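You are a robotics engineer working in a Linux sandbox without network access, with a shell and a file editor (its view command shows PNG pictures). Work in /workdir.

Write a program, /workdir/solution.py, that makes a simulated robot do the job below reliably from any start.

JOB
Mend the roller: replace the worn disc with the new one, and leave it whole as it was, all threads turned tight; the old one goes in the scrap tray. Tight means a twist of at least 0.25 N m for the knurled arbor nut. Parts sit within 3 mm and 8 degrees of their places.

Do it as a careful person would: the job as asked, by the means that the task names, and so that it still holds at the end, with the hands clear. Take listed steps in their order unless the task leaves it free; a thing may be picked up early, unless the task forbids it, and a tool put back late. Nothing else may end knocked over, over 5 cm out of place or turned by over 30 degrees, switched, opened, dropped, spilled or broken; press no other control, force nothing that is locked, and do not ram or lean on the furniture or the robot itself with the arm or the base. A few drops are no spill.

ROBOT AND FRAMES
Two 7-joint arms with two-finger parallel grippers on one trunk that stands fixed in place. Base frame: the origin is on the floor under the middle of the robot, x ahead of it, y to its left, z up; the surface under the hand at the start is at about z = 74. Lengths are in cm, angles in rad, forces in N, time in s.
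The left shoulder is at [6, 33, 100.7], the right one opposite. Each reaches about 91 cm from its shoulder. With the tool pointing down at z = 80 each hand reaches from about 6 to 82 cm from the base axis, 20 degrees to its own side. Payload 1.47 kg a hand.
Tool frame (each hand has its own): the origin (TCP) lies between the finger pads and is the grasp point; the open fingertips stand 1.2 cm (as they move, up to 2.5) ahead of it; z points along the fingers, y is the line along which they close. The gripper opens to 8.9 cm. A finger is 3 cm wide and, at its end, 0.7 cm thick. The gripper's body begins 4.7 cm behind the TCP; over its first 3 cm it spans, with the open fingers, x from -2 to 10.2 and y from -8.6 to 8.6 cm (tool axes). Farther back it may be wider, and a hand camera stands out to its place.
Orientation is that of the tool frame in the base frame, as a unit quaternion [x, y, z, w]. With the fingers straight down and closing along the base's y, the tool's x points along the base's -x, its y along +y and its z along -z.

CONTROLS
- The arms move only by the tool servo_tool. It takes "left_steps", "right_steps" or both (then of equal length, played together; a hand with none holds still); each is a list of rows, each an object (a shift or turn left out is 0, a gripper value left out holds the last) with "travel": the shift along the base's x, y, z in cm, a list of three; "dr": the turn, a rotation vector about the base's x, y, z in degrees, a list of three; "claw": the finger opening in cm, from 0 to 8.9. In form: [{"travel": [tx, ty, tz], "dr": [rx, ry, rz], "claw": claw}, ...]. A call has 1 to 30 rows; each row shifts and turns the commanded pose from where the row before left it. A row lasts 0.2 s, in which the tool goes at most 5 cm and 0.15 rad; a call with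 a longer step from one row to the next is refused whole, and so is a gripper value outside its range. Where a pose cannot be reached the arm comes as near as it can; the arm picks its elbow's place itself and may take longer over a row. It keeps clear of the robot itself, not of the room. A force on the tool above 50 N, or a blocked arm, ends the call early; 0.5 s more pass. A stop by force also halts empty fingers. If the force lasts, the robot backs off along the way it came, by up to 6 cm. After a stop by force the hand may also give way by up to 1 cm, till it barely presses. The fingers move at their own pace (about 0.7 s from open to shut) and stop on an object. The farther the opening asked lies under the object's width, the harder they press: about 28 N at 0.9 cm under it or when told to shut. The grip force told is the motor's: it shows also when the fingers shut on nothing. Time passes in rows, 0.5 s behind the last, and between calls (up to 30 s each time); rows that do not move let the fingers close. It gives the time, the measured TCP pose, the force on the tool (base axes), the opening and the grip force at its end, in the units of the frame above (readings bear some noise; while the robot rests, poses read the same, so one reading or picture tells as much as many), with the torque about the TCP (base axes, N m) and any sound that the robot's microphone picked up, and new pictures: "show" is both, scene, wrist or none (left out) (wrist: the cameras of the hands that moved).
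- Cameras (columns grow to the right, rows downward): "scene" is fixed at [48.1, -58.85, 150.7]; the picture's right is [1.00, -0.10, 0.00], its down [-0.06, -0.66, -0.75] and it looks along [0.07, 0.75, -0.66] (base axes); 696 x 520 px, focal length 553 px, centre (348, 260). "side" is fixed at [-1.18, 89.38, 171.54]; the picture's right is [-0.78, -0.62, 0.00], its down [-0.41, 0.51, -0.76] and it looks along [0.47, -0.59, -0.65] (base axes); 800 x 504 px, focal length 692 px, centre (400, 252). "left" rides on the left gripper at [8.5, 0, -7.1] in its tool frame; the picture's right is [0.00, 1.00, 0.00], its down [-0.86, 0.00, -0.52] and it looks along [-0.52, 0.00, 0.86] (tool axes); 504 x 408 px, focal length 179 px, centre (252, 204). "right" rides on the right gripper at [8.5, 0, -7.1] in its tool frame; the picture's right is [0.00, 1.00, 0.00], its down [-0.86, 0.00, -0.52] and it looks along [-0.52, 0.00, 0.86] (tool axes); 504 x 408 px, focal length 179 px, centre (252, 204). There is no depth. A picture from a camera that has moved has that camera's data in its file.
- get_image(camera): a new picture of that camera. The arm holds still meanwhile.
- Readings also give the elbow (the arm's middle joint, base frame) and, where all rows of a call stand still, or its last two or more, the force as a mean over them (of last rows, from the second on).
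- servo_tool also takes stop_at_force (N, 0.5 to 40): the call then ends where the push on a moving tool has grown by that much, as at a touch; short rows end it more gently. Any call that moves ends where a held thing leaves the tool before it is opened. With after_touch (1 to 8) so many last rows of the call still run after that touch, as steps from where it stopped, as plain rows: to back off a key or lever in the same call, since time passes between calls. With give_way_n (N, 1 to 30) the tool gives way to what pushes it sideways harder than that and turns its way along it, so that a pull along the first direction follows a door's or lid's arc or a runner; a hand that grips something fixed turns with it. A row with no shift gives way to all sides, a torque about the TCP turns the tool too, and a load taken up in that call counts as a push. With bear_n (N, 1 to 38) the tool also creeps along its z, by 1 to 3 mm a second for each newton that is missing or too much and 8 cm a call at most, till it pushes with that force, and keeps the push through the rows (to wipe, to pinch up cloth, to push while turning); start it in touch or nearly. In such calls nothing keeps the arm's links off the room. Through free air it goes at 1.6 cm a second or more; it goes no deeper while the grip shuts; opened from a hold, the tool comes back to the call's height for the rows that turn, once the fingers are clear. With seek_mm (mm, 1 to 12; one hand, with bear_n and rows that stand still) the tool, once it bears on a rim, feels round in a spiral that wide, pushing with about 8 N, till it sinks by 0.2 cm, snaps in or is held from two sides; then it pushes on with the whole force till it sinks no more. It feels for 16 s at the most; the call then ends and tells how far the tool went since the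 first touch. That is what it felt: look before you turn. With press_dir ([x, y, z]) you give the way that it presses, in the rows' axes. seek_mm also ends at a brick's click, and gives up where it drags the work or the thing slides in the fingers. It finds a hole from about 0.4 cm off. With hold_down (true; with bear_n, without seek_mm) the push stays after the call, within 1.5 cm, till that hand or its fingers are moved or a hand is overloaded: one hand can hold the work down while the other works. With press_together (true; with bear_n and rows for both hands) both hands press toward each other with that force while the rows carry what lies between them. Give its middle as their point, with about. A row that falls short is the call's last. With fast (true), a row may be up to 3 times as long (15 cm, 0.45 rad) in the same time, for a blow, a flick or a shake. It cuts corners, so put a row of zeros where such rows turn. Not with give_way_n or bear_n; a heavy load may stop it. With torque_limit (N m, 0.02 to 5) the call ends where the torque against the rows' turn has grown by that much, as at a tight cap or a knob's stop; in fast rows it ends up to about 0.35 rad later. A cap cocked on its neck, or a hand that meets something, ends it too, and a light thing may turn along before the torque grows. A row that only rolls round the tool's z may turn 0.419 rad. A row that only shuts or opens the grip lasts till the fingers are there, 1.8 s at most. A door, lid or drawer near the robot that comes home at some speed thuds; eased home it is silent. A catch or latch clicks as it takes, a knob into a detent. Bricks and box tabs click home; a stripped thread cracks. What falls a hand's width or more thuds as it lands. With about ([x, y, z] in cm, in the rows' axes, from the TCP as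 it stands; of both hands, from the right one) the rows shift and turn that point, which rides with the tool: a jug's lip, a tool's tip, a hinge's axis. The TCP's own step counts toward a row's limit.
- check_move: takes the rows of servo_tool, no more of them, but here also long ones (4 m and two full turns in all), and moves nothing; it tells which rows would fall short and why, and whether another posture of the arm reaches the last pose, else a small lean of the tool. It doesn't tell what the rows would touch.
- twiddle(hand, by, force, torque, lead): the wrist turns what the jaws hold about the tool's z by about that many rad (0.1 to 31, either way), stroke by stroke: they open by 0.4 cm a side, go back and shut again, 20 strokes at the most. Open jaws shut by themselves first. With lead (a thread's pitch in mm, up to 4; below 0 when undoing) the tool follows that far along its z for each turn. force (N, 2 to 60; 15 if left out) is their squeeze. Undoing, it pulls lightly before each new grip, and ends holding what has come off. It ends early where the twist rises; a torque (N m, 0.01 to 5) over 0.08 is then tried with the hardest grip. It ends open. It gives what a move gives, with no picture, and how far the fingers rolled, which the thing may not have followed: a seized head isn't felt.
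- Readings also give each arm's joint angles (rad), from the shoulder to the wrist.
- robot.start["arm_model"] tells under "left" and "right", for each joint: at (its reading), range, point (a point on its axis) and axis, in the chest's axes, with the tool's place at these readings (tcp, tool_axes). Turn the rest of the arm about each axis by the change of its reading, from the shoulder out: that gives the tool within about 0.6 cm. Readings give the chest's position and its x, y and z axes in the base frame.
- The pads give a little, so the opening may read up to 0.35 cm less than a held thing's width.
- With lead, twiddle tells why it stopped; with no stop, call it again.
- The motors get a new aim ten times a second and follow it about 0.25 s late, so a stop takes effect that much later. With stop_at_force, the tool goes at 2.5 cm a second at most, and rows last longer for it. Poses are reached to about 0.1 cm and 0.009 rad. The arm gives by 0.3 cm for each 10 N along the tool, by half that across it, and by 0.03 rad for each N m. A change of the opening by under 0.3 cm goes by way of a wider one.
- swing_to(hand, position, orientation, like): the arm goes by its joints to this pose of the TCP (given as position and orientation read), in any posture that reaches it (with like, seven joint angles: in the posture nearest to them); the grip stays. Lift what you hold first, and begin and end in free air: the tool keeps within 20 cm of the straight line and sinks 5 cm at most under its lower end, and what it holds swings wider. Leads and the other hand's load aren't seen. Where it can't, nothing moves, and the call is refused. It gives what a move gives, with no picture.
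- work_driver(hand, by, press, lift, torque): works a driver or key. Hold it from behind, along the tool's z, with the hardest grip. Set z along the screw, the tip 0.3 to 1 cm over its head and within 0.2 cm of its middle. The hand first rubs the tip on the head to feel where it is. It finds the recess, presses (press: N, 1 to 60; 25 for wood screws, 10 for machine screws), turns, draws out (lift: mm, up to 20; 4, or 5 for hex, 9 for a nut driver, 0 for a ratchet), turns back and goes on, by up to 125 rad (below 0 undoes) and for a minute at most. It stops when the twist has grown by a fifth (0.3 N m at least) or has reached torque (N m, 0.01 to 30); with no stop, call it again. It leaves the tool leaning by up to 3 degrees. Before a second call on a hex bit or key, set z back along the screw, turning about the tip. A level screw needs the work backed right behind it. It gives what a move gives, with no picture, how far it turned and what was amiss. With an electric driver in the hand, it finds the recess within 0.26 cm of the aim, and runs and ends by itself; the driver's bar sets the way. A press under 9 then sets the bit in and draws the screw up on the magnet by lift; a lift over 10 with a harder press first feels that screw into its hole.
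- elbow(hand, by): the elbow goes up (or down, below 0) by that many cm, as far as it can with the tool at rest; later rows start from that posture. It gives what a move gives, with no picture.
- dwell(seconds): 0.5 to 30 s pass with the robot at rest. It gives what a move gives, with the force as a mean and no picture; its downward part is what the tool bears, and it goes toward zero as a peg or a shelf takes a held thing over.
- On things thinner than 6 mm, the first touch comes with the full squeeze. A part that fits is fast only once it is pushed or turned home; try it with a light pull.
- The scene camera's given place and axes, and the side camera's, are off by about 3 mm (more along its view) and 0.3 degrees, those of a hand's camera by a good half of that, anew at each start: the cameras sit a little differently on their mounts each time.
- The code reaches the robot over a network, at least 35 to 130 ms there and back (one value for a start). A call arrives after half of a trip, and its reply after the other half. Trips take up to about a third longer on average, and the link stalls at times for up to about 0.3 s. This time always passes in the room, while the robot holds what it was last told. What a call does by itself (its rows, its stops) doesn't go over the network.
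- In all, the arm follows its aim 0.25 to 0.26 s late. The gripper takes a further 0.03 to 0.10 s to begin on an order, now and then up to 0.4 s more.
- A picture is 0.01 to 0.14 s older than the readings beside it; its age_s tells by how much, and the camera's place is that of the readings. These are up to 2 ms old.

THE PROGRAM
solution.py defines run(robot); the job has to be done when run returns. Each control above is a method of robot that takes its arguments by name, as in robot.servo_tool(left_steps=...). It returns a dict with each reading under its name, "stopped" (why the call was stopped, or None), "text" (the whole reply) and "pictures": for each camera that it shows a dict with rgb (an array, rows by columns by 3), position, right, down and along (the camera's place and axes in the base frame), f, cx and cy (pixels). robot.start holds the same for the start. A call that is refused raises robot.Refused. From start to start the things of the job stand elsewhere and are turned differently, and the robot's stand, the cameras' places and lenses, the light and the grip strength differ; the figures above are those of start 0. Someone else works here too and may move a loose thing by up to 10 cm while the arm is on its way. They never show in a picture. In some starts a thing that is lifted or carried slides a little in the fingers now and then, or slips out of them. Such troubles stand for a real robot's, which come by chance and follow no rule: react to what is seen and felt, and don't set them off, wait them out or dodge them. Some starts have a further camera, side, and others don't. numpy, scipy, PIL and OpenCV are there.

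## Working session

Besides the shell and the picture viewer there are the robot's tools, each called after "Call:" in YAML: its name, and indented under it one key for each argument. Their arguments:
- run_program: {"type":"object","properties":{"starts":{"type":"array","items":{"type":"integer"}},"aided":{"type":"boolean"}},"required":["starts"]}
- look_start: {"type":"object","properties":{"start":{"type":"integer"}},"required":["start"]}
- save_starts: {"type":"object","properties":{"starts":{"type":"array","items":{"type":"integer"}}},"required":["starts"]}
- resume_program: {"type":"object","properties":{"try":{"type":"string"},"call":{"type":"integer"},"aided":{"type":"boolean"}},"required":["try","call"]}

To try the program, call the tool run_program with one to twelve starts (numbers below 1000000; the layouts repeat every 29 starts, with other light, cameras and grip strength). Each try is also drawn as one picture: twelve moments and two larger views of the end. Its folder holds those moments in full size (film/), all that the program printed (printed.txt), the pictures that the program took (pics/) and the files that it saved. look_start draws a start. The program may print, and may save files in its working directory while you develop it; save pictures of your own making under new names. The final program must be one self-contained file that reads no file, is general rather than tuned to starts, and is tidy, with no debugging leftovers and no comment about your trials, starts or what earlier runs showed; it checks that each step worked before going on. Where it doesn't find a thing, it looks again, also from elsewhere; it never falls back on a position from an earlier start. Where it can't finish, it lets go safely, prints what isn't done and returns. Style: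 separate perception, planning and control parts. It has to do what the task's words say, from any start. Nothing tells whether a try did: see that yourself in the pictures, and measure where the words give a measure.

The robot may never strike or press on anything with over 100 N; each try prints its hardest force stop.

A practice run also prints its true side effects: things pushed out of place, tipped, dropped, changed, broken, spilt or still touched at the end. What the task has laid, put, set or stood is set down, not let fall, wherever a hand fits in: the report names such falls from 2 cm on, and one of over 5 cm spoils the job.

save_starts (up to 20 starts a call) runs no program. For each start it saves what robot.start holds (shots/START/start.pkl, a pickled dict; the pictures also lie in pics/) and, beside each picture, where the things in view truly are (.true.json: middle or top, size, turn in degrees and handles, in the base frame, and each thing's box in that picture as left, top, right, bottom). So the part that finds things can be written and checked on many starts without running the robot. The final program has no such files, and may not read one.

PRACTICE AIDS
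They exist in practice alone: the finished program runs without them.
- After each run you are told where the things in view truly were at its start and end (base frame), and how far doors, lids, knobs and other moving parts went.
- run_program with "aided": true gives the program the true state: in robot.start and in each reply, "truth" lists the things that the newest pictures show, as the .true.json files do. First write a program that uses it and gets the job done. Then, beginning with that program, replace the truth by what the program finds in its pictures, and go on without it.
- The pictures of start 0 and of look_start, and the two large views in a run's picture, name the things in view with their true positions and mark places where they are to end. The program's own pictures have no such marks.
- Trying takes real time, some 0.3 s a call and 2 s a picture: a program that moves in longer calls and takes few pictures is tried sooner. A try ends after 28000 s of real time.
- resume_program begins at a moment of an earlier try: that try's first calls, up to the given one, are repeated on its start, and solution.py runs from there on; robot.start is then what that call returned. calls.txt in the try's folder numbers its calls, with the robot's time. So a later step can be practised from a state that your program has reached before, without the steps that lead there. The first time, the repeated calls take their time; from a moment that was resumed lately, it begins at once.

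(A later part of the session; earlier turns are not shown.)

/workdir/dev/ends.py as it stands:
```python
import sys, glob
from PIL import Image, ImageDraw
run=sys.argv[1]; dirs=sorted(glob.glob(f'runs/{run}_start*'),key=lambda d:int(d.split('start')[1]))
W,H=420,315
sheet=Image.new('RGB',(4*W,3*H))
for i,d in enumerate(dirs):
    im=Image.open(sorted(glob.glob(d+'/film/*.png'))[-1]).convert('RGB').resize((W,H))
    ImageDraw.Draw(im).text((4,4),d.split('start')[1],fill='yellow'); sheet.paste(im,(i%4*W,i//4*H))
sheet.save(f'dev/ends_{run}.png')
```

View /workdir/dev/ends_043.png

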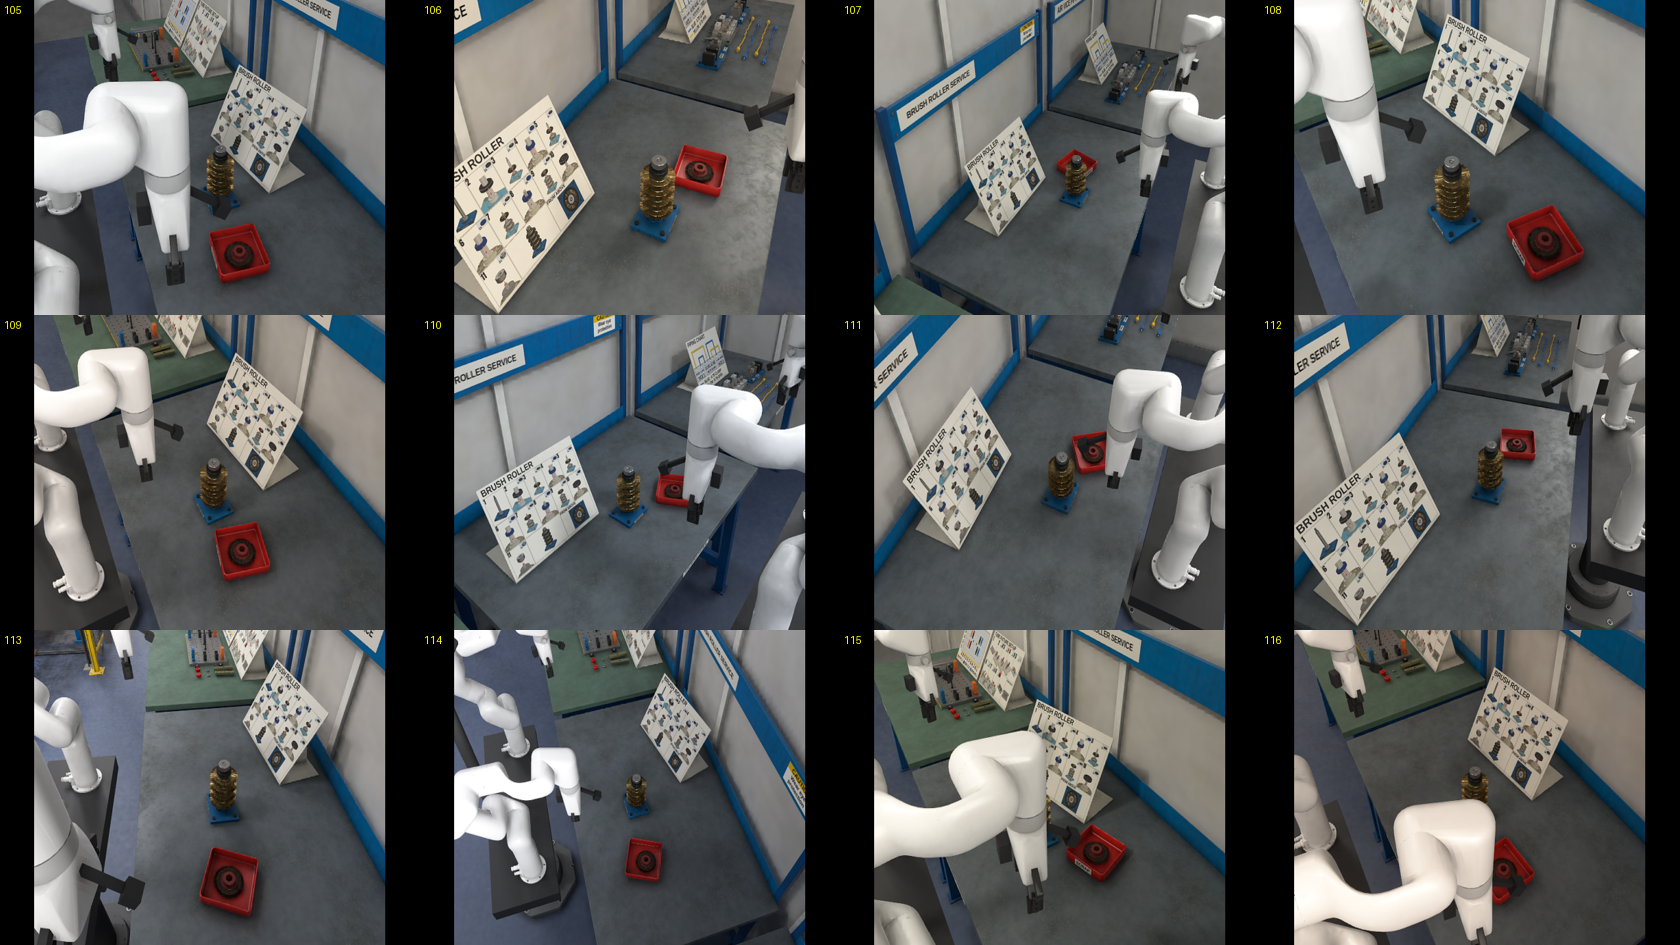

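Call:
run_program:
  starts: [117,118,119,120,121,122,123,124,125,126,127,128]
  aided: false

```text
start 117: the program ran to its end; ended at 1159 s after 459 calls; force stops 0; side effects: none; picture: runs/044_start117/film.png
truly, at the start (base frame, cm): disc middle [66.5, 28.0, 79.3], turned -90.0 degrees; disc middle [66.5, 28.0, 82.5], turned -90.0 degrees; disc middle [54.5, 56.0, 75.1], turned 149.0 degrees; disc middle [66.5, 28.0, 88.9], turned -90.0 degrees; roller flange middle [66.5, 28.0, 90.5], turned -90.0 degrees; knurled arbor nut middle [66.5, 28.0, 92.0], turned -90.0 degrees; worn disc middle [66.5, 28.0, 85.7], turned -90.0 degrees; scrap top [72.5, 4.3, 74.4], turned -75.0 degrees
truly, at the end (base frame, cm): disc middle [66.5, 28.0, 79.3], turned -90.0 degrees; disc middle [66.5, 28.0, 82.5], turned -90.0 degrees; disc middle [66.5, 28.0, 85.7], turned 90.0 degrees; disc middle [66.5, 28.1, 88.9], turned -90.0 degrees; roller flange middle [66.5, 28.0, 90.5], turned 30.0 degrees; knurled arbor nut middle [66.5, 28.0, 92.0], turned 86.0 degrees; worn disc middle [71.2, 4.5, 75.5], turned -109.0 degrees; scrap top [72.5, 4.3, 74.4], turned -75.0 degrees
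Trying again: the nut slipped out of the fingers.
Trying again: the flange slipped out of the fingers.
Trying again: the flange slipped out of the fingers.
Trying again: the nut slipped out of the fingers.
Trying again: the nut slipped out of the fingers.
The roller is mended and tight, and the worn disc is in the tray.

start 118: the program ran to its end; ended at 820 s after 294 calls; force stops 0; side effects: none; picture: runs/044_start118/film.png
truly, at the start (base frame, cm): disc middle [61.5, 13.0, 79.3], turned -90.0 degrees; disc middle [61.5, 13.0, 82.5], turned -90.0 degrees; disc middle [62.3, 31.9, 75.1], turned -65.0 degrees; disc middle [61.5, 13.0, 88.9], turned -90.0 degrees; roller flange middle [61.5, 13.0, 90.5], turned -90.0 degrees; knurled arbor nut middle [61.5, 13.0, 92.0], turned -90.0 degrees; worn disc middle [61.5, 13.0, 85.7], turned -90.0 degrees; scrap top [61.5, -5.4, 74.4], turned -85.0 degrees
truly, at the end (base frame, cm): disc middle [61.5, 13.0, 79.3], turned -90.0 degrees; disc middle [61.5, 13.0, 82.5], turned -90.0 degrees; disc middle [61.5, 13.0, 85.7], turned -90.0 degrees; disc middle [61.5, 13.0, 88.9], turned -90.0 degrees; roller flange middle [61.5, 13.0, 90.5], turned -90.0 degrees; knurled arbor nut middle [61.5, 13.0, 92.0], turned -134.0 degrees; worn disc middle [62.1, -5.6, 75.5], turned -105.0 degrees; scrap top [61.5, -5.4, 74.4], turned -85.0 degrees
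The roller is mended and tight, and the worn disc is in the tray.

start 119: the program ran to its end; ended at 820 s after 292 calls; force stops 0; side effects: none; picture: runs/044_start119/film.png
truly, at the start (base frame, cm): disc middle [51.5, -27.0, 79.3], turned -90.0 degrees; disc middle [51.5, -27.0, 82.5], turned -90.0 degrees; disc middle [57.4, -7.4, 75.1], turned -25.0 degrees; disc middle [51.5, -27.0, 88.9], turned -90.0 degrees; roller flange middle [51.5, -27.0, 90.5], turned -90.0 degrees; knurled arbor nut middle [51.5, -27.0, 92.0], turned -90.0 degrees; worn disc middle [51.5, -27.0, 85.7], turned -90.0 degrees; scrap top [66.9, -44.5, 74.4], turned -90.0 degrees
truly, at the end (base frame, cm): disc middle [51.5, -27.0, 79.3], turned -90.0 degrees; disc middle [51.5, -27.0, 82.5], turned -90.0 degrees; spacer middle [51.5, -27.0, 84.1], turned -90.0 degrees; disc middle [51.5, -27.0, 85.7], turned -30.0 degrees; spacer middle [51.5, -27.0, 87.3], turned -90.0 degrees; disc middle [51.5, -27.0, 88.9], turned -90.0 degrees; roller flange middle [51.5, -27.0, 90.5], turned -90.0 degrees; knurled arbor nut middle [51.5, -27.0, 91.9], turned -161.0 degrees; worn disc middle [67.1, -44.5, 75.5], turned -96.0 degrees; scrap top [66.9, -44.5, 74.4], turned -90.0 degrees
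The roller is mended and tight, and the worn disc is in the tray.

start 120: the program ran to its end; ended at 838 s after 311 calls; force stops 0; side effects: none; picture: runs/044_start120/film.png
truly, at the start (base frame, cm): disc middle [51.5, 23.0, 79.3], turned -90.0 degrees; disc middle [51.5, 23.0, 82.5], turned -90.0 degrees; disc middle [47.4, 41.9, 75.1], turned 147.0 degrees; disc middle [51.5, 23.0, 88.9], turned -90.0 degrees; roller flange middle [51.5, 23.0, 90.5], turned -90.0 degrees; knurled arbor nut middle [51.5, 23.0, 92.0], turned -90.0 degrees; worn disc middle [51.5, 23.0, 85.7], turned -90.0 degrees; scrap top [46.0, 0.2, 74.4], turned -116.0 degrees
truly, at the end (base frame, cm): disc middle [51.5, 23.0, 79.3], turned -90.0 degrees; disc middle [51.5, 23.0, 82.5], turned -90.0 degrees; spacer middle [51.5, 23.0, 84.1], turned -90.0 degrees; disc middle [51.5, 23.0, 85.7], turned 147.0 degrees; spacer middle [51.5, 23.0, 87.3], turned -89.0 degrees; disc middle [51.5, 23.0, 88.9], turned -90.0 degrees; roller flange middle [51.5, 23.0, 90.5], turned -90.0 degrees; knurled arbor nut middle [51.5, 23.0, 91.9], turned -142.0 degrees; worn disc middle [46.1, -0.1, 75.5], turned -105.0 degrees; scrap top [46.0, 0.2, 74.4], turned -116.0 degrees
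Trying again: the disc slipped out of the fingers.
Trying again: the disc slipped out of the fingers.
The roller is mended and tight, and the worn disc is in the tray.

start 121: the program ran to its end; ended at 853 s after 296 calls; force stops 0; side effects: none; picture: runs/044_start121/film.png
truly, at the start (base frame, cm): disc middle [61.5, 13.0, 79.3], turned -90.0 degrees; disc middle [61.5, 13.0, 82.5], turned -90.0 degrees; disc middle [41.8, 27.0, 75.1], turned -106.0 degrees; disc middle [61.5, 13.0, 88.9], turned -90.0 degrees; roller flange middle [61.5, 13.0, 90.5], turned -90.0 degrees; knurled arbor nut middle [61.5, 13.0, 92.0], turned -90.0 degrees; worn disc middle [61.5, 13.0, 85.7], turned -90.0 degrees; scrap top [62.5, -11.9, 74.4], turned -62.0 degrees
truly, at the end (base frame, cm): disc middle [61.5, 13.0, 79.3], turned -90.0 degrees; disc middle [61.5, 13.0, 82.5], turned -90.0 degrees; disc middle [61.5, 13.0, 85.7], turned 150.0 degrees; disc middle [61.5, 13.0, 88.9], turned -90.0 degrees; roller flange middle [61.5, 13.0, 90.5], turned -90.0 degrees; knurled arbor nut middle [61.5, 13.0, 91.9], turned 60.0 degrees; worn disc middle [61.8, -11.4, 75.5], turned -97.0 degrees; scrap top [62.5, -11.9, 74.4], turned -62.0 degrees
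Trying again: the disc has been moved.
The roller is mended and tight, and the worn disc is in the tray.

start 122: the program ran to its end; ended at 924 s after 329 calls; force stops 0; side effects: none; picture: runs/044_start122/film.png
truly, at the start (base frame, cm): disc middle [56.5, 8.0, 79.3], turned -90.0 degrees; disc middle [56.5, 8.0, 82.5], turned -90.0 degrees; disc middle [55.7, 33.9, 75.1], turned -157.0 degrees; disc middle [56.5, 8.0, 88.9], turned -90.0 degrees; roller flange middle [56.5, 8.0, 90.5], turned -90.0 degrees; knurled arbor nut middle [56.5, 8.0, 92.0], turned -90.0 degrees; worn disc middle [56.5, 8.0, 85.7], turned -90.0 degrees; scrap top [73.2, -14.4, 74.4], turned -69.0 degrees
truly, at the end (base frame, cm): disc middle [56.5, 8.0, 79.3], turned -90.0 degrees; disc middle [56.5, 8.0, 82.5], turned -90.0 degrees; spacer middle [56.5, 8.0, 84.1], turned -90.0 degrees; disc middle [56.5, 8.0, 85.7], turned 150.0 degrees; disc middle [56.5, 8.0, 88.9], turned -90.0 degrees; roller flange middle [56.5, 8.0, 90.5], turned -90.0 degrees; knurled arbor nut middle [56.5, 8.0, 92.0], turned -79.0 degrees; worn disc middle [73.8, -14.1, 75.5], turned 128.0 degrees
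The roller is mended and tight, and the worn disc is in the tray.

start 123: the program ran to its end; ended at 959 s after 366 calls; force stops 0; side effects: none; picture: runs/044_start123/film.png
truly, at the start (base frame, cm): disc middle [56.5, 8.0, 79.3], turned -90.0 degrees; disc middle [56.5, 8.0, 82.5], turned -90.0 degrees; disc middle [58.4, 25.6, 75.1], turned 153.0 degrees; disc middle [56.5, 8.0, 88.9], turned -90.0 degrees; roller flange middle [56.5, 8.0, 90.5], turned -90.0 degrees; knurled arbor nut middle [56.5, 8.0, 92.0], turned -90.0 degrees; worn disc middle [56.5, 8.0, 85.7], turned -90.0 degrees; scrap top [73.3, -10.0, 74.4], turned -98.0 degrees
truly, at the end (base frame, cm): disc middle [56.5, 8.0, 79.3], turned -90.0 degrees; disc middle [56.5, 8.0, 82.5], turned -90.0 degrees; disc middle [56.5, 8.0, 85.7], turned 150.0 degrees; disc middle [56.5, 8.0, 88.9], turned -91.0 degrees; roller flange middle [56.5, 8.0, 90.5], turned -91.0 degrees; knurled arbor nut middle [56.5, 8.0, 91.9], turned -161.0 degrees; worn disc middle [73.3, -10.2, 75.5], turned -108.0 degrees; scrap top [73.3, -10.0, 74.4], turned -98.0 degrees
The roller is mended and tight, and the worn disc is in the tray.

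start 124: the program ran to its end; ended at 821 s after 303 calls; force stops 0; side effects: none; picture: runs/044_start124/film.png
truly, at the start (base frame, cm): roller flange middle [51.5, -17.0, 77.7], turned -90.0 degrees; disc middle [51.5, -17.0, 79.3], turned -90.0 degrees; disc middle [51.5, -17.0, 82.5], turned -90.0 degrees; spacer middle [51.5, -17.0, 84.1], turned -90.0 degrees; disc middle [35.8, -15.2, 75.1], turned 11.0 degrees; spacer middle [51.5, -17.0, 87.3], turned -90.0 degrees; disc middle [51.5, -17.0, 88.9], turned -90.0 degrees; roller flange middle [51.5, -17.0, 90.5], turned -90.0 degrees; knurled arbor nut middle [51.5, -17.0, 92.0], turned -90.0 degrees; worn disc middle [51.5, -17.0, 85.7], turned -90.0 degrees; scrap top [66.4, -38.0, 74.4], turned -100.0 degrees; leaflet middle [73.3, 16.5, 87.3], turned -105.0 degrees
truly, at the end (base frame, cm): roller flange middle [51.5, -17.0, 77.7], turned -90.0 degrees; disc middle [51.5, -17.0, 79.3], turned -90.0 degrees; disc middle [51.5, -17.0, 82.5], turned -90.0 degrees; spacer middle [51.5, -17.0, 84.1], turned -90.0 degrees; disc middle [51.5, -17.0, 85.7], turned -30.0 degrees; spacer middle [51.5, -17.0, 87.3], turned -92.0 degrees; disc middle [51.5, -17.0, 88.9], turned -91.0 degrees; roller flange middle [51.5, -17.0, 90.5], turned -91.0 degrees; knurled arbor nut middle [51.5, -17.0, 91.9], turned -146.0 degrees; worn disc middle [68.1, -38.1, 75.5], turned -126.0 degrees; scrap top [66.4, -38.0, 74.4], turned -100.0 degrees
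Trying again: the flange slipped out of the fingers.
The roller is mended and tight, and the worn disc is in the tray.

start 125: the program ran to its end; ended at 837 s after 304 calls; force stops 0; side effects: none; picture: runs/044_start125/film.png
truly, at the start (base frame, cm): disc middle [51.5, -17.0, 79.3], turned -90.0 degrees; disc middle [51.5, -17.0, 82.5], turned -90.0 degrees; disc middle [42.3, -0.7, 75.1], turned -116.0 degrees; disc middle [51.5, -17.0, 88.9], turned -90.0 degrees; roller flange middle [51.5, -17.0, 90.5], turned -90.0 degrees; knurled arbor nut middle [51.5, -17.0, 92.0], turned -90.0 degrees; worn disc middle [51.5, -17.0, 85.7], turned -90.0 degrees; scrap top [42.1, -38.7, 74.4], turned -89.0 degrees
truly, at the end (base frame, cm): disc middle [51.5, -17.0, 79.3], turned -90.0 degrees; disc middle [51.5, -17.0, 82.5], turned -90.0 degrees; disc middle [51.5, -17.0, 85.7], turned -150.0 degrees; disc middle [51.5, -17.0, 88.9], turned -150.0 degrees; roller flange middle [51.5, -17.0, 90.5], turned -90.0 degrees; knurled arbor nut middle [51.5, -17.0, 92.0], turned -12.0 degrees; worn disc middle [42.5, -38.4, 75.5], turned -118.0 degrees; scrap top [42.1, -38.7, 74.4], turned -89.0 degrees; scrap tray middle [42.1, -38.7, 75.7], turned -89.0 degrees
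Trying again: the disc has been moved.
The roller is mended and tight, and the worn disc is in the tray.

start 126: the program ran to its end; ended at 813 s after 293 calls; force stops 0; side effects: none; picture: runs/044_start126/film.png
truly, at the start (base frame, cm): disc middle [56.5, 28.0, 79.3], turned -90.0 degrees; disc middle [56.5, 28.0, 82.5], turned -90.0 degrees; disc middle [40.6, 40.8, 75.1], turned 101.0 degrees; disc middle [56.5, 28.0, 88.9], turned -90.0 degrees; roller flange middle [56.5, 28.0, 90.5], turned -90.0 degrees; knurled arbor nut middle [56.5, 28.0, 92.0], turned -90.0 degrees; worn disc middle [56.5, 28.0, 85.7], turned -90.0 degrees; scrap top [55.2, 1.3, 74.4], turned -62.0 degrees
truly, at the end (base frame, cm): disc middle [56.5, 28.0, 79.3], turned -90.0 degrees; disc middle [56.5, 28.0, 82.5], turned -90.0 degrees; disc middle [56.5, 28.0, 85.7], turned 92.0 degrees; disc middle [56.5, 28.0, 88.9], turned -89.0 degrees; roller flange middle [56.5, 28.0, 90.5], turned -90.0 degrees; knurled arbor nut middle [56.5, 28.0, 92.0], turned 54.0 degrees; worn disc middle [55.6, 1.5, 75.5], turned -105.0 degrees; scrap top [55.2, 1.3, 74.4], turned -62.0 degrees
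The roller is mended and tight, and the worn disc is in the tray.

start 127: the program ran to its end; ended at 1044 s after 415 calls; force stops 0; side effects: none; picture: runs/044_start127/film.png
truly, at the start (base frame, cm): disc middle [51.5, 13.0, 79.3], turned -90.0 degrees; disc middle [51.5, 13.0, 82.5], turned -90.0 degrees; disc middle [56.4, 36.0, 75.1], turned 40.0 degrees; disc middle [51.5, 13.0, 88.9], turned -90.0 degrees; roller flange middle [51.5, 13.0, 90.5], turned -90.0 degrees; knurled arbor nut middle [51.5, 13.0, 92.0], turned -90.0 degrees; worn disc middle [51.5, 13.0, 85.7], turned -90.0 degrees; scrap top [62.1, -7.4, 74.4], turned -88.0 degrees
truly, at the end (base frame, cm): disc middle [51.5, 13.0, 79.3], turned -90.0 degrees; disc middle [51.5, 13.0, 82.5], turned -90.0 degrees; disc middle [51.5, 13.0, 85.7], turned -30.0 degrees; disc middle [51.5, 13.0, 88.9], turned -91.0 degrees; roller flange middle [51.5, 13.0, 90.5], turned -30.0 degrees; knurled arbor nut middle [51.5, 13.0, 92.0], turned 126.0 degrees; worn disc middle [62.1, -7.5, 75.5], turned -102.0 degrees; scrap top [62.1, -7.4, 74.4], turned -88.0 degrees
Trying again: the flange slipped out of the fingers.
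Trying again: the spacer slipped out of the fingers.
Trying again: the disc has been moved.
Trying again: the nut slipped out of the fingers.
The roller is mended and tight, and the worn disc is in the tray.

start 128: the program ran to its end; ended at 839 s after 313 calls; force stops 0; side effects: none; picture: runs/044_start128/film.png
truly, at the start (base frame, cm): disc middle [66.5, 8.0, 79.3], turned -90.0 degrees; disc middle [66.5, 8.0, 82.5], turned -90.0 degrees; disc middle [68.4, 26.9, 75.1], turned -57.0 degrees; disc middle [66.5, 8.0, 88.9], turned -90.0 degrees; roller flange middle [66.5, 8.0, 90.5], turned -90.0 degrees; knurled arbor nut middle [66.5, 8.0, 92.0], turned -90.0 degrees; worn disc middle [66.5, 8.0, 85.7], turned -90.0 degrees; scrap top [74.8, -18.3, 74.4], turned -112.0 degrees
truly, at the end (base frame, cm): disc middle [66.5, 8.0, 79.3], turned -90.0 degrees; disc middle [66.5, 8.0, 82.5], turned -90.0 degrees; disc middle [66.5, 8.0, 85.7], turned -90.0 degrees; disc middle [66.5, 8.0, 88.9], turned -90.0 degrees; roller flange middle [66.5, 8.0, 90.5], turned -90.0 degrees; knurled arbor nut middle [66.5, 8.0, 91.9], turned -152.0 degrees; worn disc middle [75.4, -18.0, 75.5], turned -117.0 degrees; scrap top [74.8, -18.3, 74.4], turned -112.0 degrees
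The roller is mended and tight, and the worn disc is in the tray.
```

```bash
cd /workdir; cmp solution.py runs/044_start128/solution.py && cmp solution.py runs/042_start93/solution.py && echo unchanged; python3 dev/lint.py; python3 dev/ends.py 044
P="runs/04[234]_start*/printed.txt"
echo tries $(ls $P | wc -l) done $(grep -l "is mended and tight" $P | wc -l) stopped $(grep -l "Stopped\|could not be cleared" $P | wc -l)
echo slips $(cat $P | grep -c slipped) in $(grep -l slipped $P | wc -l)
echo moved $(cat $P | grep -c "has been moved") in $(grep -l "has been moved" $P | wc -l)
echo other; grep -H Trying $P | grep -v "slipped\|has been moved"
```

```text
unchanged
unused globals ['run']
unused members []
unknown members ['CELL']
tries 36 done 36 stopped 0
slips 19 in 9
moved 7 in 7
other
runs/042_start104/printed.txt:Trying again: the flange does not sit well in the fingers.
```

View /workdir/dev/ends_044.png

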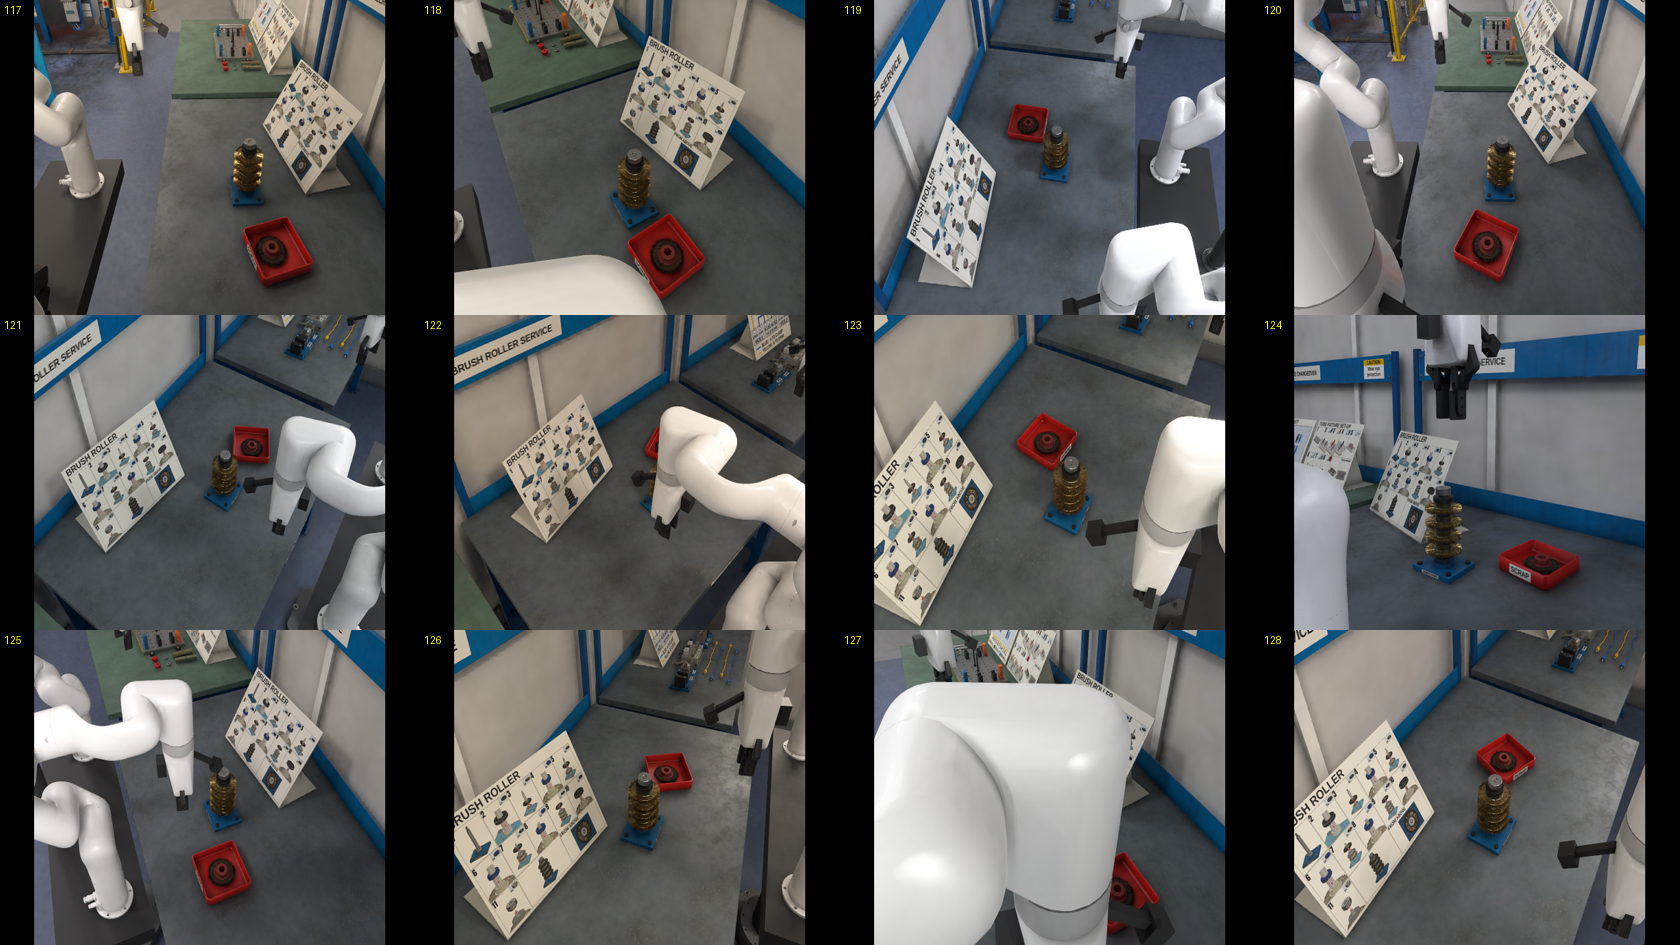

